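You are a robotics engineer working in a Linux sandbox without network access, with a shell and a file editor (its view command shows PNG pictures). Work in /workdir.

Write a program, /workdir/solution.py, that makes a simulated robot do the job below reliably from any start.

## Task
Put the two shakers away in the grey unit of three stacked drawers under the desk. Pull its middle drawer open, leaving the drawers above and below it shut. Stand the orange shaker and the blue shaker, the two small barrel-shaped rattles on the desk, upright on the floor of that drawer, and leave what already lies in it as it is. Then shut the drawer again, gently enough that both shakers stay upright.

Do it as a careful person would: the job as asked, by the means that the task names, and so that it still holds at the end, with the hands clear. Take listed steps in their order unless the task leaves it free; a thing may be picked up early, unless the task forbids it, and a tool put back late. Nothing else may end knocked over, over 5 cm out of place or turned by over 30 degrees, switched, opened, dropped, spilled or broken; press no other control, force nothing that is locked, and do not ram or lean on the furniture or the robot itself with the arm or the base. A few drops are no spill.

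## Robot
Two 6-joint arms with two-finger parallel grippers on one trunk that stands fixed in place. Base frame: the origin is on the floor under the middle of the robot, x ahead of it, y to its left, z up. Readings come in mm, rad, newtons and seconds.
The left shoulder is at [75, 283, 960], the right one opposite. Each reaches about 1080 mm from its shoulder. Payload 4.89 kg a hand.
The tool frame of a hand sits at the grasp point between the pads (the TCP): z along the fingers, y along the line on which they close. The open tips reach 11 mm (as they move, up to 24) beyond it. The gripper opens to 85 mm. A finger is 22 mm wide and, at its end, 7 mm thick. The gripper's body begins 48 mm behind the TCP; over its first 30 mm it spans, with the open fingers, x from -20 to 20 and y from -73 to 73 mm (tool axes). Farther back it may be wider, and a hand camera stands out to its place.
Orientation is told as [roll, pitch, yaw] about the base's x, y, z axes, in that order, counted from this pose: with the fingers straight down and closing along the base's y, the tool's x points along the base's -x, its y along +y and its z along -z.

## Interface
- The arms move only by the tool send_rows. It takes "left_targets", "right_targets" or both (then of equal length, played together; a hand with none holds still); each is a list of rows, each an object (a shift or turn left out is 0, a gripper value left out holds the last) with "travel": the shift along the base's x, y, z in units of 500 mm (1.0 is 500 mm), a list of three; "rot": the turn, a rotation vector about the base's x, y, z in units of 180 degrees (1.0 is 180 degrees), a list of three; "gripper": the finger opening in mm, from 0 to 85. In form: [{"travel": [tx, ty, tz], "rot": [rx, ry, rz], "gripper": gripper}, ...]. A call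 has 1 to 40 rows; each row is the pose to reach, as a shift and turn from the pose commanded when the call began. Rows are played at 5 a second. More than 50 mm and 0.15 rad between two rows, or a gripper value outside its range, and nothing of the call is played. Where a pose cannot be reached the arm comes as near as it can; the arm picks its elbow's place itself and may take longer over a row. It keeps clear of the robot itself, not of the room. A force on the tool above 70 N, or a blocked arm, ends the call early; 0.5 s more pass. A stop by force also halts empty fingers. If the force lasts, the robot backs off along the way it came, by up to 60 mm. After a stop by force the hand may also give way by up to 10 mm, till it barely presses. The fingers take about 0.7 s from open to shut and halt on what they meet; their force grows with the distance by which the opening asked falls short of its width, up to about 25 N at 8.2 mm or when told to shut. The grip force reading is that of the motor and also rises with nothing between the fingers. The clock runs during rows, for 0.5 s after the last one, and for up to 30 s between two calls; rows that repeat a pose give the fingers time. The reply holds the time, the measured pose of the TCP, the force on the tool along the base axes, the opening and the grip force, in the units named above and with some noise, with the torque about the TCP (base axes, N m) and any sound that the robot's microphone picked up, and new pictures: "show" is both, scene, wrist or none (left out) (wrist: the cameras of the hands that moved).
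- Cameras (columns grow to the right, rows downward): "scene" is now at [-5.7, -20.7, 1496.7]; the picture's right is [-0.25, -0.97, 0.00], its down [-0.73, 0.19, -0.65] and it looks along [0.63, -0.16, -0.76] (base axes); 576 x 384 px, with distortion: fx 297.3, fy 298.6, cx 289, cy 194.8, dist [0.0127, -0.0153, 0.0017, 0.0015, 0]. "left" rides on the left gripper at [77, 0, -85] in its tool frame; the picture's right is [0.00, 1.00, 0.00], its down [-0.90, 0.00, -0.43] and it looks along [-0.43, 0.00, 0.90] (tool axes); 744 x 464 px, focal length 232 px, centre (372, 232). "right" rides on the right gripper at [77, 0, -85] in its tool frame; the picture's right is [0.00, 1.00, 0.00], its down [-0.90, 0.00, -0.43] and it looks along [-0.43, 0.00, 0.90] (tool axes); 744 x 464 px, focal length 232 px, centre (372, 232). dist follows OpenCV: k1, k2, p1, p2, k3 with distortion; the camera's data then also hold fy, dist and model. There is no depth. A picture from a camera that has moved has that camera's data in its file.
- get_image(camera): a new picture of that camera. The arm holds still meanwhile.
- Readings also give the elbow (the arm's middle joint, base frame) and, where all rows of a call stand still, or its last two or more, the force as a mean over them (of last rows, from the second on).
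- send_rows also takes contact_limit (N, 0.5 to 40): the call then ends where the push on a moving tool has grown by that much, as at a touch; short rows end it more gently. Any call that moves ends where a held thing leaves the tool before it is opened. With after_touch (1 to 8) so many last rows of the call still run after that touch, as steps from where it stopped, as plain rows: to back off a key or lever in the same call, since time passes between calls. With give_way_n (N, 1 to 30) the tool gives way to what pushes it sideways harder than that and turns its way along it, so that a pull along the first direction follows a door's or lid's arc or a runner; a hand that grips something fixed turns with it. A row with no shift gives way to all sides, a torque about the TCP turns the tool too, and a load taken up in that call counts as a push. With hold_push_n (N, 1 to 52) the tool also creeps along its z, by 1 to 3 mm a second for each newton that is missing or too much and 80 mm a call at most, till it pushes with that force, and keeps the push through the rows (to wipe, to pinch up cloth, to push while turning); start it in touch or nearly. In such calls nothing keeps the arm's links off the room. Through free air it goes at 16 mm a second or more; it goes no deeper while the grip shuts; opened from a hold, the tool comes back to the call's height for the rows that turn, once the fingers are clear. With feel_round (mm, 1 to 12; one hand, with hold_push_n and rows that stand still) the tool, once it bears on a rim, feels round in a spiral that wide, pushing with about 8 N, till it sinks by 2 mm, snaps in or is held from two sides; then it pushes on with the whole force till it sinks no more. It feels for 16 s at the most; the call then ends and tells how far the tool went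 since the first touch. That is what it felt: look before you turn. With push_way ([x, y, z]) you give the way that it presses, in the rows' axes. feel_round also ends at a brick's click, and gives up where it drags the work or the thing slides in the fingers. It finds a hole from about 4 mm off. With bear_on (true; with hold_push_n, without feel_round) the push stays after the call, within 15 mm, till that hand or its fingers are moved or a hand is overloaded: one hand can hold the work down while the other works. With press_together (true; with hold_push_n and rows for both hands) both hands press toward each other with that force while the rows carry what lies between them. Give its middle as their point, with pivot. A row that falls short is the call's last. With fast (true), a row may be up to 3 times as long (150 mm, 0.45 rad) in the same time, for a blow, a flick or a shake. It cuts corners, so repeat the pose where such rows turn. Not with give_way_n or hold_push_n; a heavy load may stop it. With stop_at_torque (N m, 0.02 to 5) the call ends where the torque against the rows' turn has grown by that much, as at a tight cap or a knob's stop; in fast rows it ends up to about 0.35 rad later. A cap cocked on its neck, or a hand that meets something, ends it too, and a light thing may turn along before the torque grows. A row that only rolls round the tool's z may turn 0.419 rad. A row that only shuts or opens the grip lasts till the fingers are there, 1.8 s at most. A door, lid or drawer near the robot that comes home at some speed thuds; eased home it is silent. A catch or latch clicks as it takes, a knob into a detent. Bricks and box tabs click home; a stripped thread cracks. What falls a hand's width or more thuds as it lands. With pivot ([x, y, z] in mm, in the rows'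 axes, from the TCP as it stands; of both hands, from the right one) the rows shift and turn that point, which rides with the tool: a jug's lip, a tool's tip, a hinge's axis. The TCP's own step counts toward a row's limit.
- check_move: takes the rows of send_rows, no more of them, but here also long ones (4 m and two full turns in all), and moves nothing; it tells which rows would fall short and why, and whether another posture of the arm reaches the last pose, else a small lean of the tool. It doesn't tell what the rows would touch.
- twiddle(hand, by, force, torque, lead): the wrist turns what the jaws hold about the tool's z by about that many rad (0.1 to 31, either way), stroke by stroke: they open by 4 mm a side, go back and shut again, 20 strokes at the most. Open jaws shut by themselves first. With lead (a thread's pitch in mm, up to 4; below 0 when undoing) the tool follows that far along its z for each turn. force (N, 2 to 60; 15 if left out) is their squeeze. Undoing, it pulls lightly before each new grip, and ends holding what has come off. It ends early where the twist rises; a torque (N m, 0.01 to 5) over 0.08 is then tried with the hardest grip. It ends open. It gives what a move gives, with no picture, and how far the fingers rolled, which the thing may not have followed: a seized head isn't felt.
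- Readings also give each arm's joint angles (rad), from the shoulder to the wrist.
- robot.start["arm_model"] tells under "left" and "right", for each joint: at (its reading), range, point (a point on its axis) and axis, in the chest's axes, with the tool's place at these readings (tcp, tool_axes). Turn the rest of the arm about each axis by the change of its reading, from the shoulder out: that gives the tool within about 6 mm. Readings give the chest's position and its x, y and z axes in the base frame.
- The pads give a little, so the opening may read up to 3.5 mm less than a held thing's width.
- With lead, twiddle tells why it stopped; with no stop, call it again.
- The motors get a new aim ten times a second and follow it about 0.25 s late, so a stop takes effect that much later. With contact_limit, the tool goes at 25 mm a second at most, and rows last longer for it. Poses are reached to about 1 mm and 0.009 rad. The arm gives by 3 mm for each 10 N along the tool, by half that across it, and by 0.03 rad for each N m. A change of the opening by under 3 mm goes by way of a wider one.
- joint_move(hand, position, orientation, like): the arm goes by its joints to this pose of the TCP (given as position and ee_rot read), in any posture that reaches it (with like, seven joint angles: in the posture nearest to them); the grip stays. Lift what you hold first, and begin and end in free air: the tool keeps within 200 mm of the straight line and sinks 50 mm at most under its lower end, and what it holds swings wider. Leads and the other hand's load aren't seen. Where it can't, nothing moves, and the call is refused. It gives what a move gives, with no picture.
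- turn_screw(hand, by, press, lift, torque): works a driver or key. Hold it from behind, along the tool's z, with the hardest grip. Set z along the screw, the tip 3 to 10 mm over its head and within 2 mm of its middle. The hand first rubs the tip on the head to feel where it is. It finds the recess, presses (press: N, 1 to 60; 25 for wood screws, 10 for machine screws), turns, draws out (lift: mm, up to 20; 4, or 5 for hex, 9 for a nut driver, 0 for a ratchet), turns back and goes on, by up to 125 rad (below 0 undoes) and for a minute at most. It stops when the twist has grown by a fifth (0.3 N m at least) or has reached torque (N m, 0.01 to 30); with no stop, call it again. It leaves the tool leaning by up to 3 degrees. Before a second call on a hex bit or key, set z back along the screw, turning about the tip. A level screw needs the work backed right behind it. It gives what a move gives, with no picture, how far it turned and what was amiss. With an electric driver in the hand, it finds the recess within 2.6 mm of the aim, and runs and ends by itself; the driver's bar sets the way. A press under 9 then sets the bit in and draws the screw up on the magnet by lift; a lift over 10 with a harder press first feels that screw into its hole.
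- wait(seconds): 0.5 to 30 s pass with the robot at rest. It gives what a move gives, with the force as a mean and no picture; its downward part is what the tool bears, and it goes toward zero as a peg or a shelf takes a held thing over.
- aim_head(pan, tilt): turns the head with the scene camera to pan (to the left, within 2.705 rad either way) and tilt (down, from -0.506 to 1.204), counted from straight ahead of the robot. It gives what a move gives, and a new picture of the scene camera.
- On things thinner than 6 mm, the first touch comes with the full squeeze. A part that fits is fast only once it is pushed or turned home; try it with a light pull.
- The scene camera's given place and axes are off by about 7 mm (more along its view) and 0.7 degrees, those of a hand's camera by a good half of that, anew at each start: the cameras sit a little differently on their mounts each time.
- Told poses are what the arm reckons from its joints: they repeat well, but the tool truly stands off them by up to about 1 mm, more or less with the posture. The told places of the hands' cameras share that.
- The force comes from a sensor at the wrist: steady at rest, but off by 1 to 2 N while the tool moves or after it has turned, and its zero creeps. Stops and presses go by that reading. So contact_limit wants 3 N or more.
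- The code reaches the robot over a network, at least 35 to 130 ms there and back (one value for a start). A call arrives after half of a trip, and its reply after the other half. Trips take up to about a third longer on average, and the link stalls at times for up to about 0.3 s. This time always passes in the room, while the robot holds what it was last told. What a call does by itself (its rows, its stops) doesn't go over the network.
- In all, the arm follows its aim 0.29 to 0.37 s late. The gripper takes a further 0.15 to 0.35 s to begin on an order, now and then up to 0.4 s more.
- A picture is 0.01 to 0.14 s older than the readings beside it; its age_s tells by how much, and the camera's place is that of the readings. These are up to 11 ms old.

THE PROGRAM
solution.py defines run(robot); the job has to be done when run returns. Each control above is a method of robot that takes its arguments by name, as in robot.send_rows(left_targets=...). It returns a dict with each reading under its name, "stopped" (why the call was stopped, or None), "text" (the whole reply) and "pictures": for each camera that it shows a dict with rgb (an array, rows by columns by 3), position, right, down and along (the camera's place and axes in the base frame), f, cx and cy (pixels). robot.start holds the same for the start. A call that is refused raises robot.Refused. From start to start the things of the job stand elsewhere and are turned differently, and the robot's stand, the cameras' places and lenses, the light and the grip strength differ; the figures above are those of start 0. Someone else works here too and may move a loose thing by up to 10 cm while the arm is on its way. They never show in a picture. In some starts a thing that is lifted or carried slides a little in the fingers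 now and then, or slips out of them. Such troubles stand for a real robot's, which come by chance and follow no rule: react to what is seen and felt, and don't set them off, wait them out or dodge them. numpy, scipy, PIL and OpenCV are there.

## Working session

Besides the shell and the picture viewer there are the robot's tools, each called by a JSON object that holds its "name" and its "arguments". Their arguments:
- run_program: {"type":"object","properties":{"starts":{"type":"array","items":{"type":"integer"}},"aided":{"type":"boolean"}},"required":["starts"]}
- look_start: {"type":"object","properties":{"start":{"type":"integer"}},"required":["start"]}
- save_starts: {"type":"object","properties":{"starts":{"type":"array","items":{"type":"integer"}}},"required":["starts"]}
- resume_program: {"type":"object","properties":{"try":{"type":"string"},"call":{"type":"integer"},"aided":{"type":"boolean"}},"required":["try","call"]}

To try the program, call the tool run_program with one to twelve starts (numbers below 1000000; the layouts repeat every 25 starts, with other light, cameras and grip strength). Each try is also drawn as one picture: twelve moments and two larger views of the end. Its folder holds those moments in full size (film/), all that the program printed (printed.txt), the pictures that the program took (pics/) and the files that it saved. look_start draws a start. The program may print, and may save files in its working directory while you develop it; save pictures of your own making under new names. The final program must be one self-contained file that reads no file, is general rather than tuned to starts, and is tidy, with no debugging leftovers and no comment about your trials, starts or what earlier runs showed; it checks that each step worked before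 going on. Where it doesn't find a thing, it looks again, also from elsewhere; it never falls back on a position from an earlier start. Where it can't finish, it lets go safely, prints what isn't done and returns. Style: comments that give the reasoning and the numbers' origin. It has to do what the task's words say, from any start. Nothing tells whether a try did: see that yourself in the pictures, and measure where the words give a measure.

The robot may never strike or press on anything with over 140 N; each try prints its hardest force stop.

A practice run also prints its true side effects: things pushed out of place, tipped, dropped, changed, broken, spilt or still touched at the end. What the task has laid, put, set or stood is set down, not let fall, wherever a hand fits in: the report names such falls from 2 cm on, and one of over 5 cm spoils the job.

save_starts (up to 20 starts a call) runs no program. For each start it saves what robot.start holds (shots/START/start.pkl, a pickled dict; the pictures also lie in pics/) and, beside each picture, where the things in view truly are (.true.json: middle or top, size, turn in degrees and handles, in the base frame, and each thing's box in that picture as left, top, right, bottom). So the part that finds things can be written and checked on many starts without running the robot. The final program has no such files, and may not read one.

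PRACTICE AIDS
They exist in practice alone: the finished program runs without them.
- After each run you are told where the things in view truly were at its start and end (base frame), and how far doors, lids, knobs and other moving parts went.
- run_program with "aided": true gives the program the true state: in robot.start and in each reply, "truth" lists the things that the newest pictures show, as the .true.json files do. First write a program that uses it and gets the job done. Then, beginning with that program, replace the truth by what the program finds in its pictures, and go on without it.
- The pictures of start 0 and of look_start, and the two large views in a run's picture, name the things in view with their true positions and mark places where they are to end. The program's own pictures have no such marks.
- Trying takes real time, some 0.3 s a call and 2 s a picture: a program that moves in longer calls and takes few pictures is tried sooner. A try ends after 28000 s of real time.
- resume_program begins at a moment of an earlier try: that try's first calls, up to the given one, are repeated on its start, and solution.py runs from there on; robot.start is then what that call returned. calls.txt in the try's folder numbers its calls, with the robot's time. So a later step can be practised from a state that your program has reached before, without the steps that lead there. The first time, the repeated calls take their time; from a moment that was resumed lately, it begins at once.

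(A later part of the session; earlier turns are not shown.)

View /workdir/view/sheet.png

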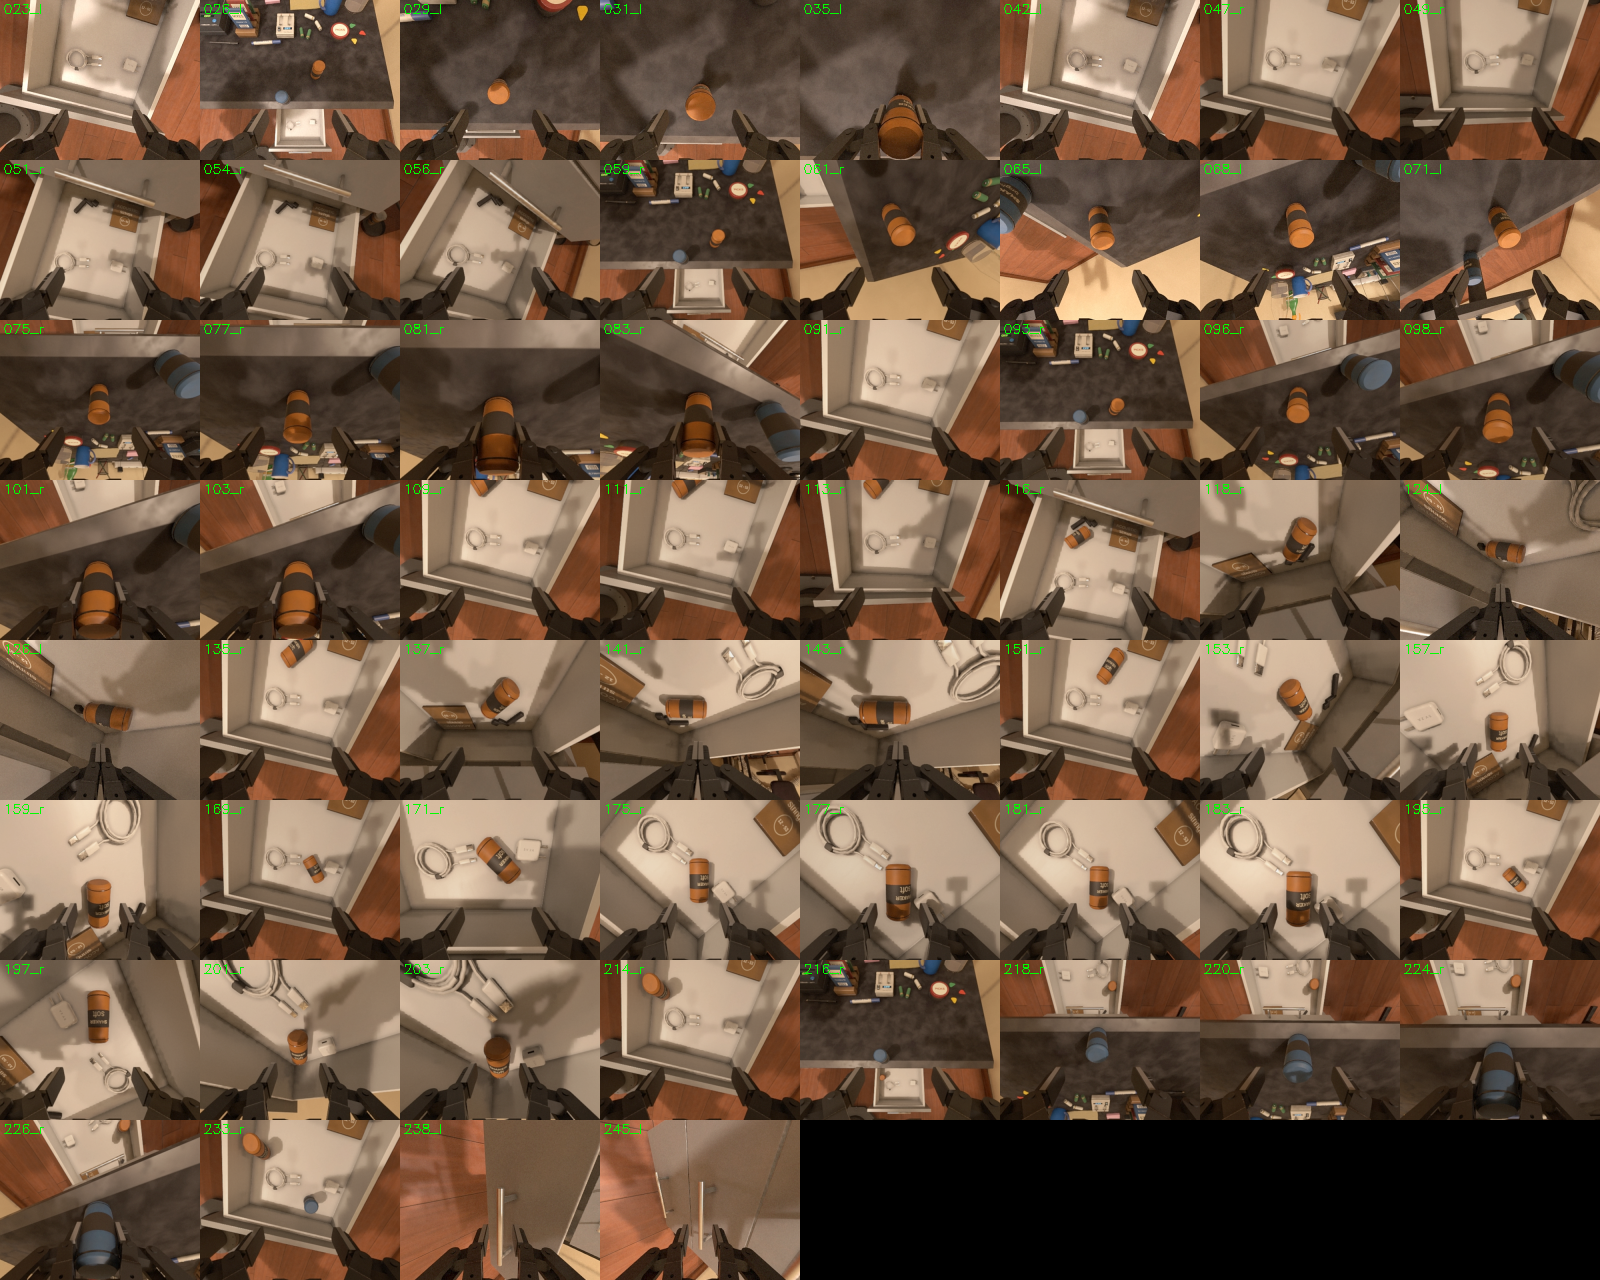

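View /workdir/view/sum.png

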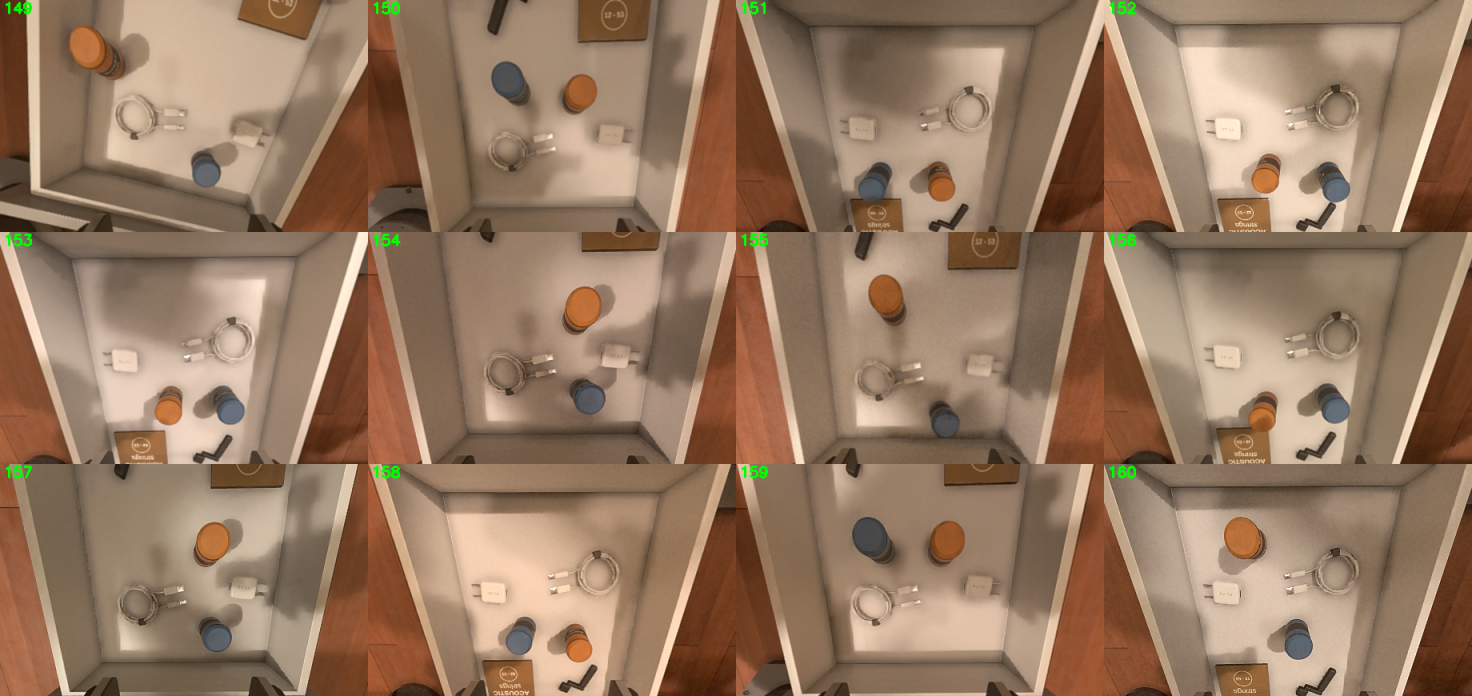

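```bash
cd /workdir && md5sum solution.py dev/final_v1.py && wc -l solution.py && ls runs | tail -15 && ls runs/036_start149/pics | tail -30 && cat runs/036_start149/printed.txt
```

```text
5146399eaf625aa228d2946c23dfbc6b  solution.py
5146399eaf625aa228d2946c23dfbc6b  dev/final_v1.py
1650 solution.py
035_start58
035_start59
035_start64
036_start149
036_start150
036_start151
036_start152
036_start153
036_start154
036_start155
036_start156
036_start157
036_start158
036_start159
036_start160
181_right.json
181_right.png
183_right.json
183_right.png
195_right.json
195_right.png
197_right.json
197_right.png
201_right.json
201_right.png
203_right.json
203_right.png
214_right.json
214_right.png
216_right.json
216_right.png
218_right.json
218_right.png
220_right.json
220_right.png
224_right.json
224_right.png
226_right.json
226_right.png
233_right.json
233_right.png
238_left.json
238_left.png
245_left.json
245_left.png
Both shakers stand in the middle drawer, and it is shut.
```

```bash
cd /workdir && python3 -c "
from PIL import Image
ims=[Image.open('runs/036_start149/pics/%s_right.png'%n) for n in (214,220,226,233)]
W,H=ims[0].size
s=Image.new('RGB',(2*W,2*H))
for i,im in enumerate(ims): s.paste(im,((i%2)*W,(i//2)*H))
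s.save('dev/view_149.png')
print(s.size)
"; ls runs/036_start149; ls runs/036_start149/film
```

```text
(1488, 928)
calls.txt
film
film.png
pics
printed.txt
solution.py
00_0s.png
01_39s.png
02_61s.png
03_90s.png
04_119s.png
05_149s.png
06_201s.png
07_249s.png
08_329s.png
09_414s.png
10_492s.png
11_610s.png
```

View /workdir/dev/view_149.png

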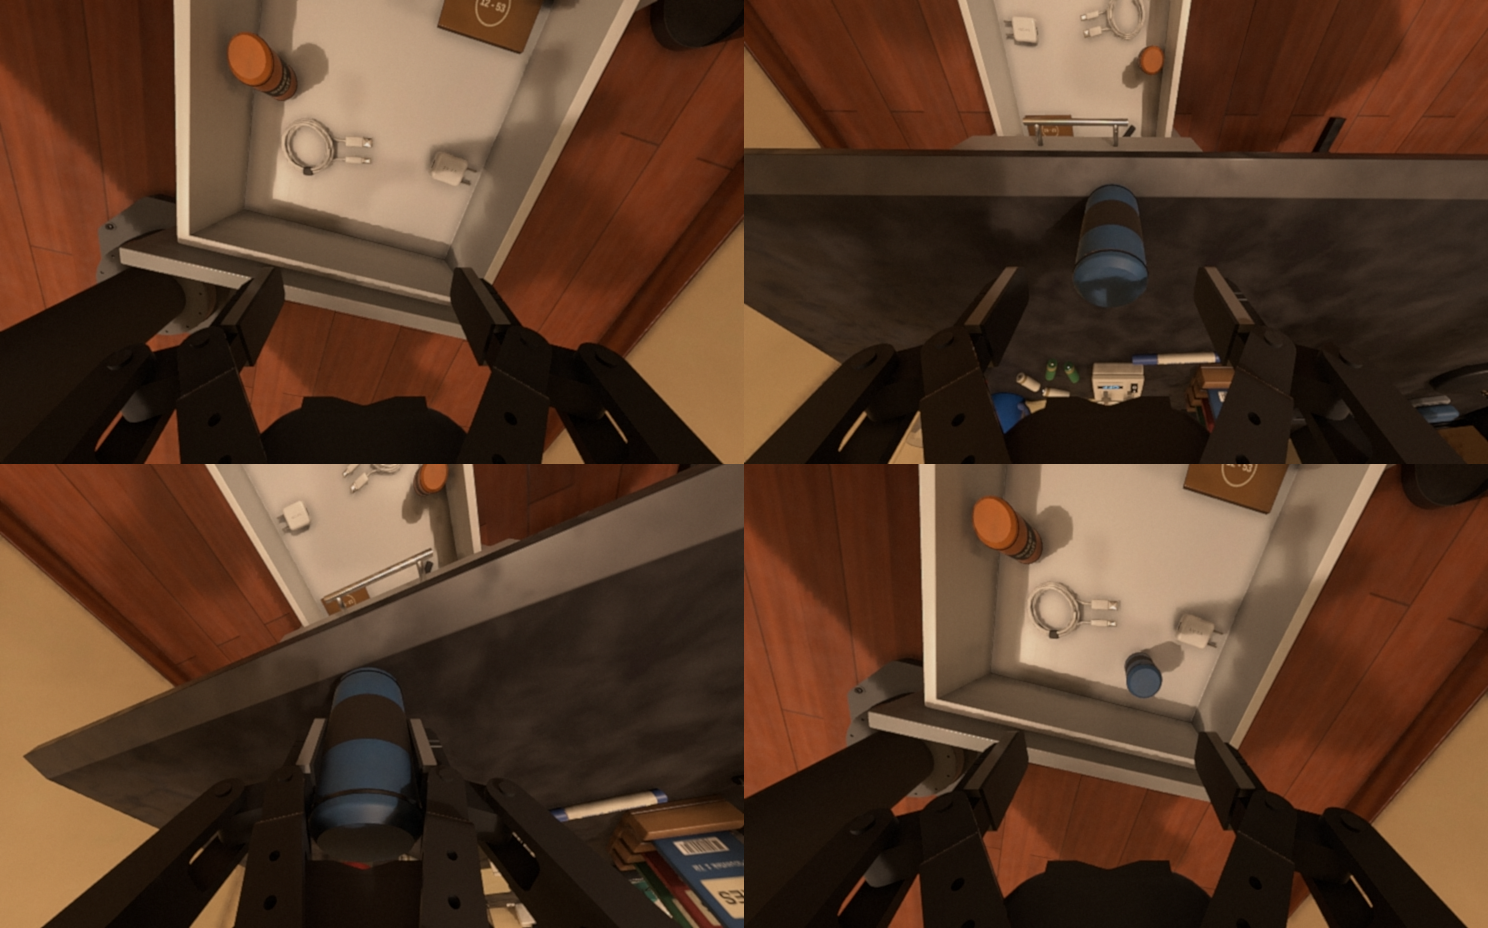

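```bash
cd /workdir && ls runs/036_start149/pics | grep png | head -40 | tr '\n' ' '; python3 -c "
from PIL import Image
a=Image.open('runs/036_start149/pics/214_right.png').crop((210,20,320,120)).resize((770,700),Image.LANCZOS)
b=Image.open('runs/036_start149/pics/233_right.png').crop((210,20,320,120)).resize((770,700),Image.LANCZOS)
s=Image.new('RGB',(1540,700)); s.paste(a,(0,0)); s.paste(b,(770,0)); s.save('dev/view_149z.png')
"
```

```text
000_left.png 000_right.png 000_scene.png 004_right.png 010_left.png 023_left.png 026_left.png 029_left.png 031_left.png 035_left.png 042_left.png 047_right.png 049_right.png 051_right.png 054_right.png 056_right.png 059_right.png 061_right.png 065_left.png 068_left.png 071_left.png 075_right.png 077_right.png 081_right.png 083_right.png 091_right.png 093_right.png 096_right.png 098_right.png 101_right.png 103_right.png 109_right.png 111_right.png 113_right.png 116_right.png 118_right.png 124_left.png 126_left.png 135_right.png 137_right.png 
```

View /workdir/dev/view_149z.png

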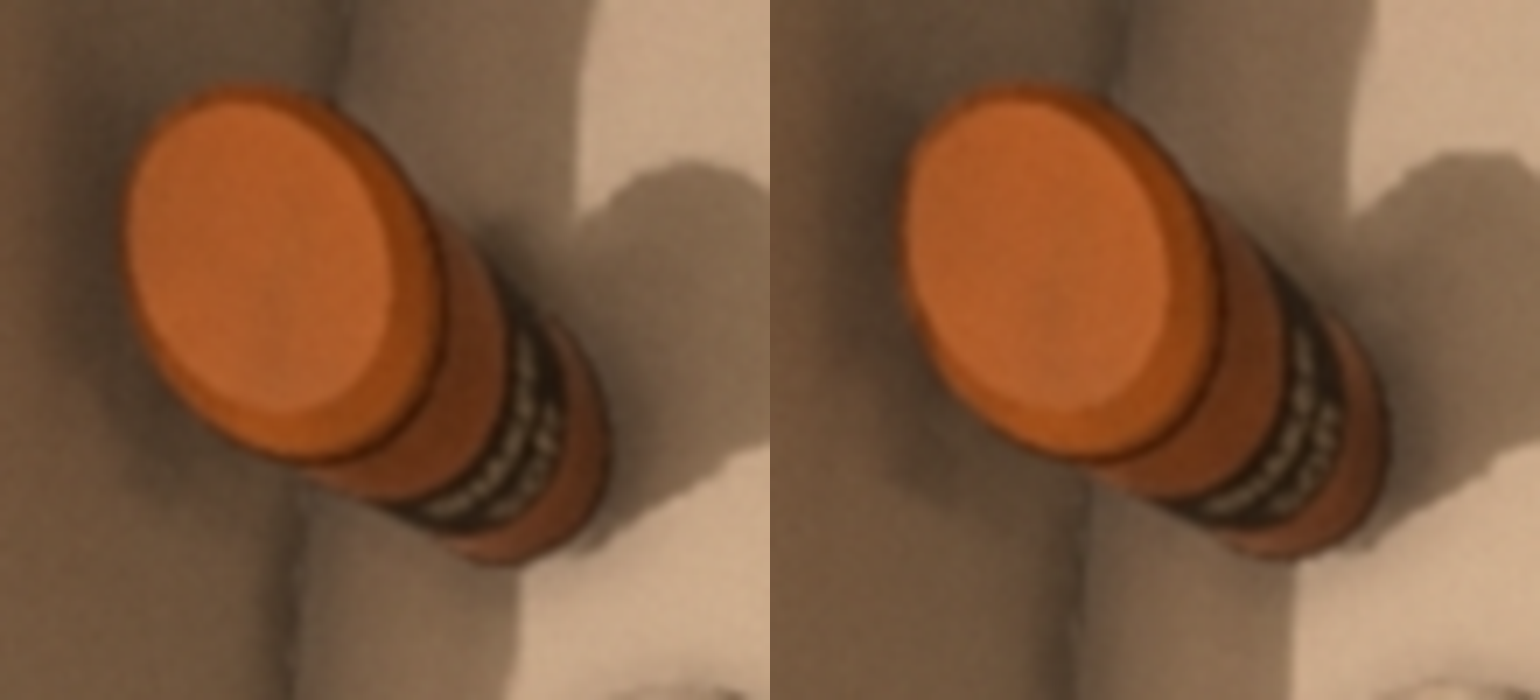

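```bash
cd /workdir && python3 -c "
from PIL import Image
ns=['047_right','049_right','051_right','054_right','056_right','059_right']
ims=[Image.open('runs/036_start149/pics/%s.png'%n) for n in ns]
W,H=ims[0].size
s=Image.new('RGB',(3*500,2*464))
for i,im in enumerate(ims): s.paste(im.crop((122,0,622,464)),((i%3)*500,(i//3)*464))
s.save('dev/view_149d.png')
"; grep -n -i "label" solution.py | head -30
```

```text
784:def label_sense(view, shaker):
785:    """Above 0 where the label says that the shaker's axis points to its cap, below 0 if not.
787:    The two ends are alike. But the label's upper word is some 6 mm longer at each end than
1350:        """Look at a fallen shaker from close and from several sides: how it rests, and its label."""
1359:        # A line of sight that passes the other shaker would show that one's label instead.
1366:            sense = label_sense(view, find_again(view, name, shaker)[1])
1372:        # The label may face the floor. It is sought once more when the shaker stands.
```

View /workdir/dev/view_149d.png

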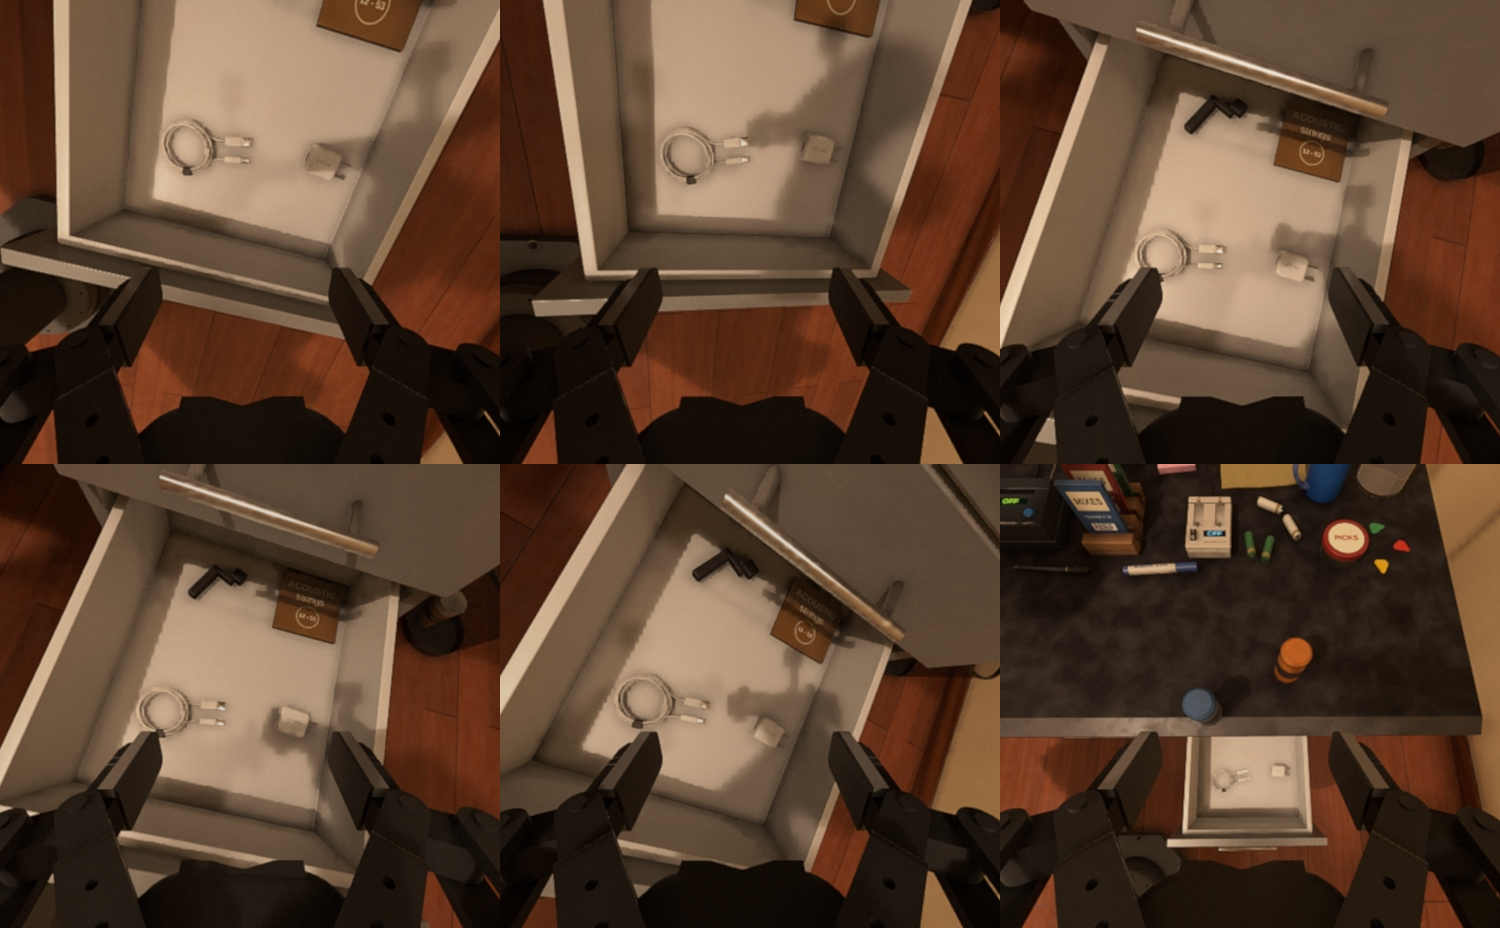

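View /workdir/runs/036_start149/film.png

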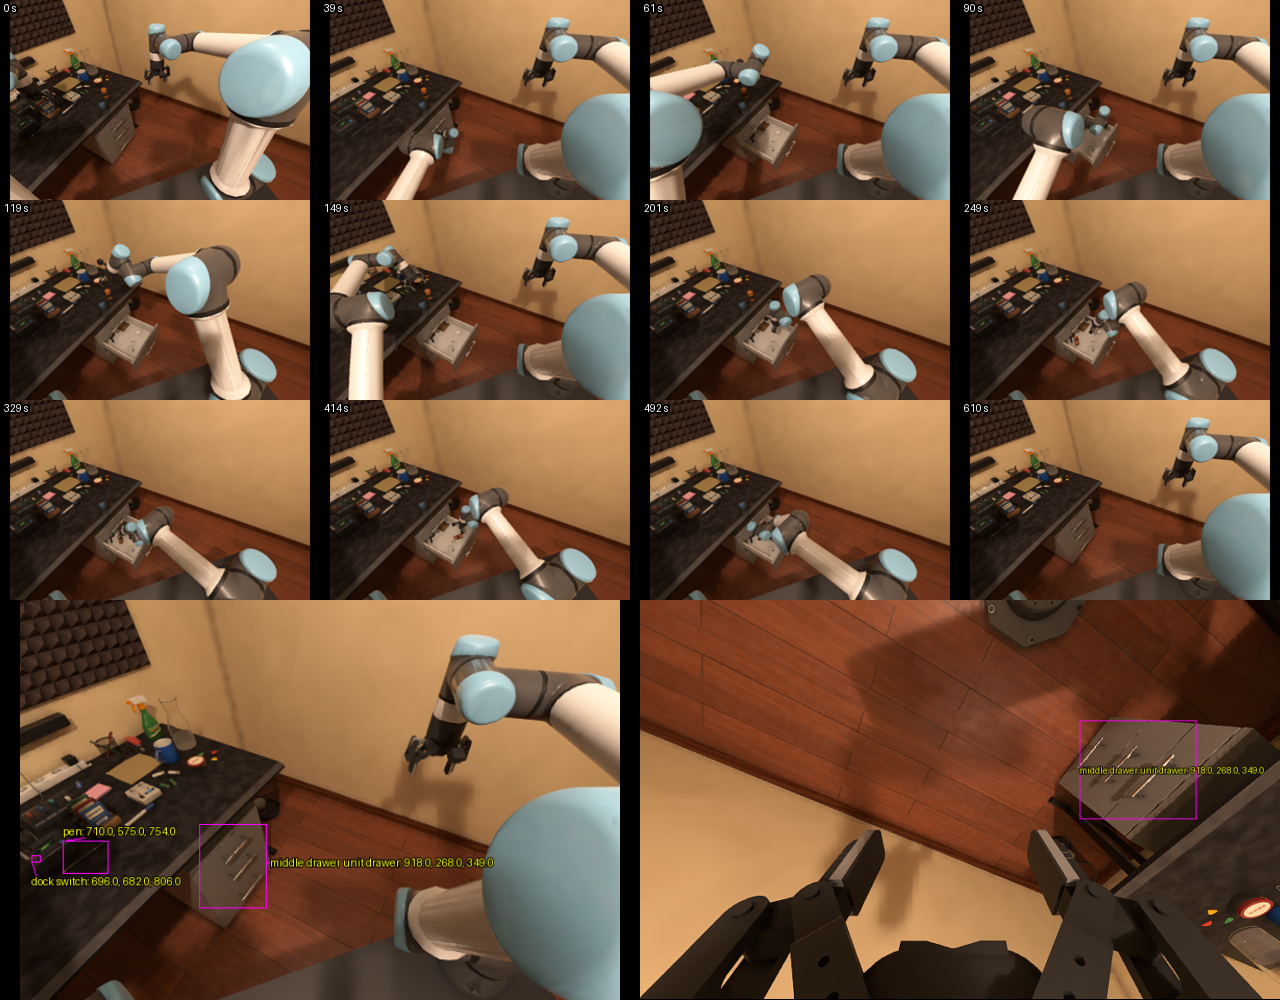

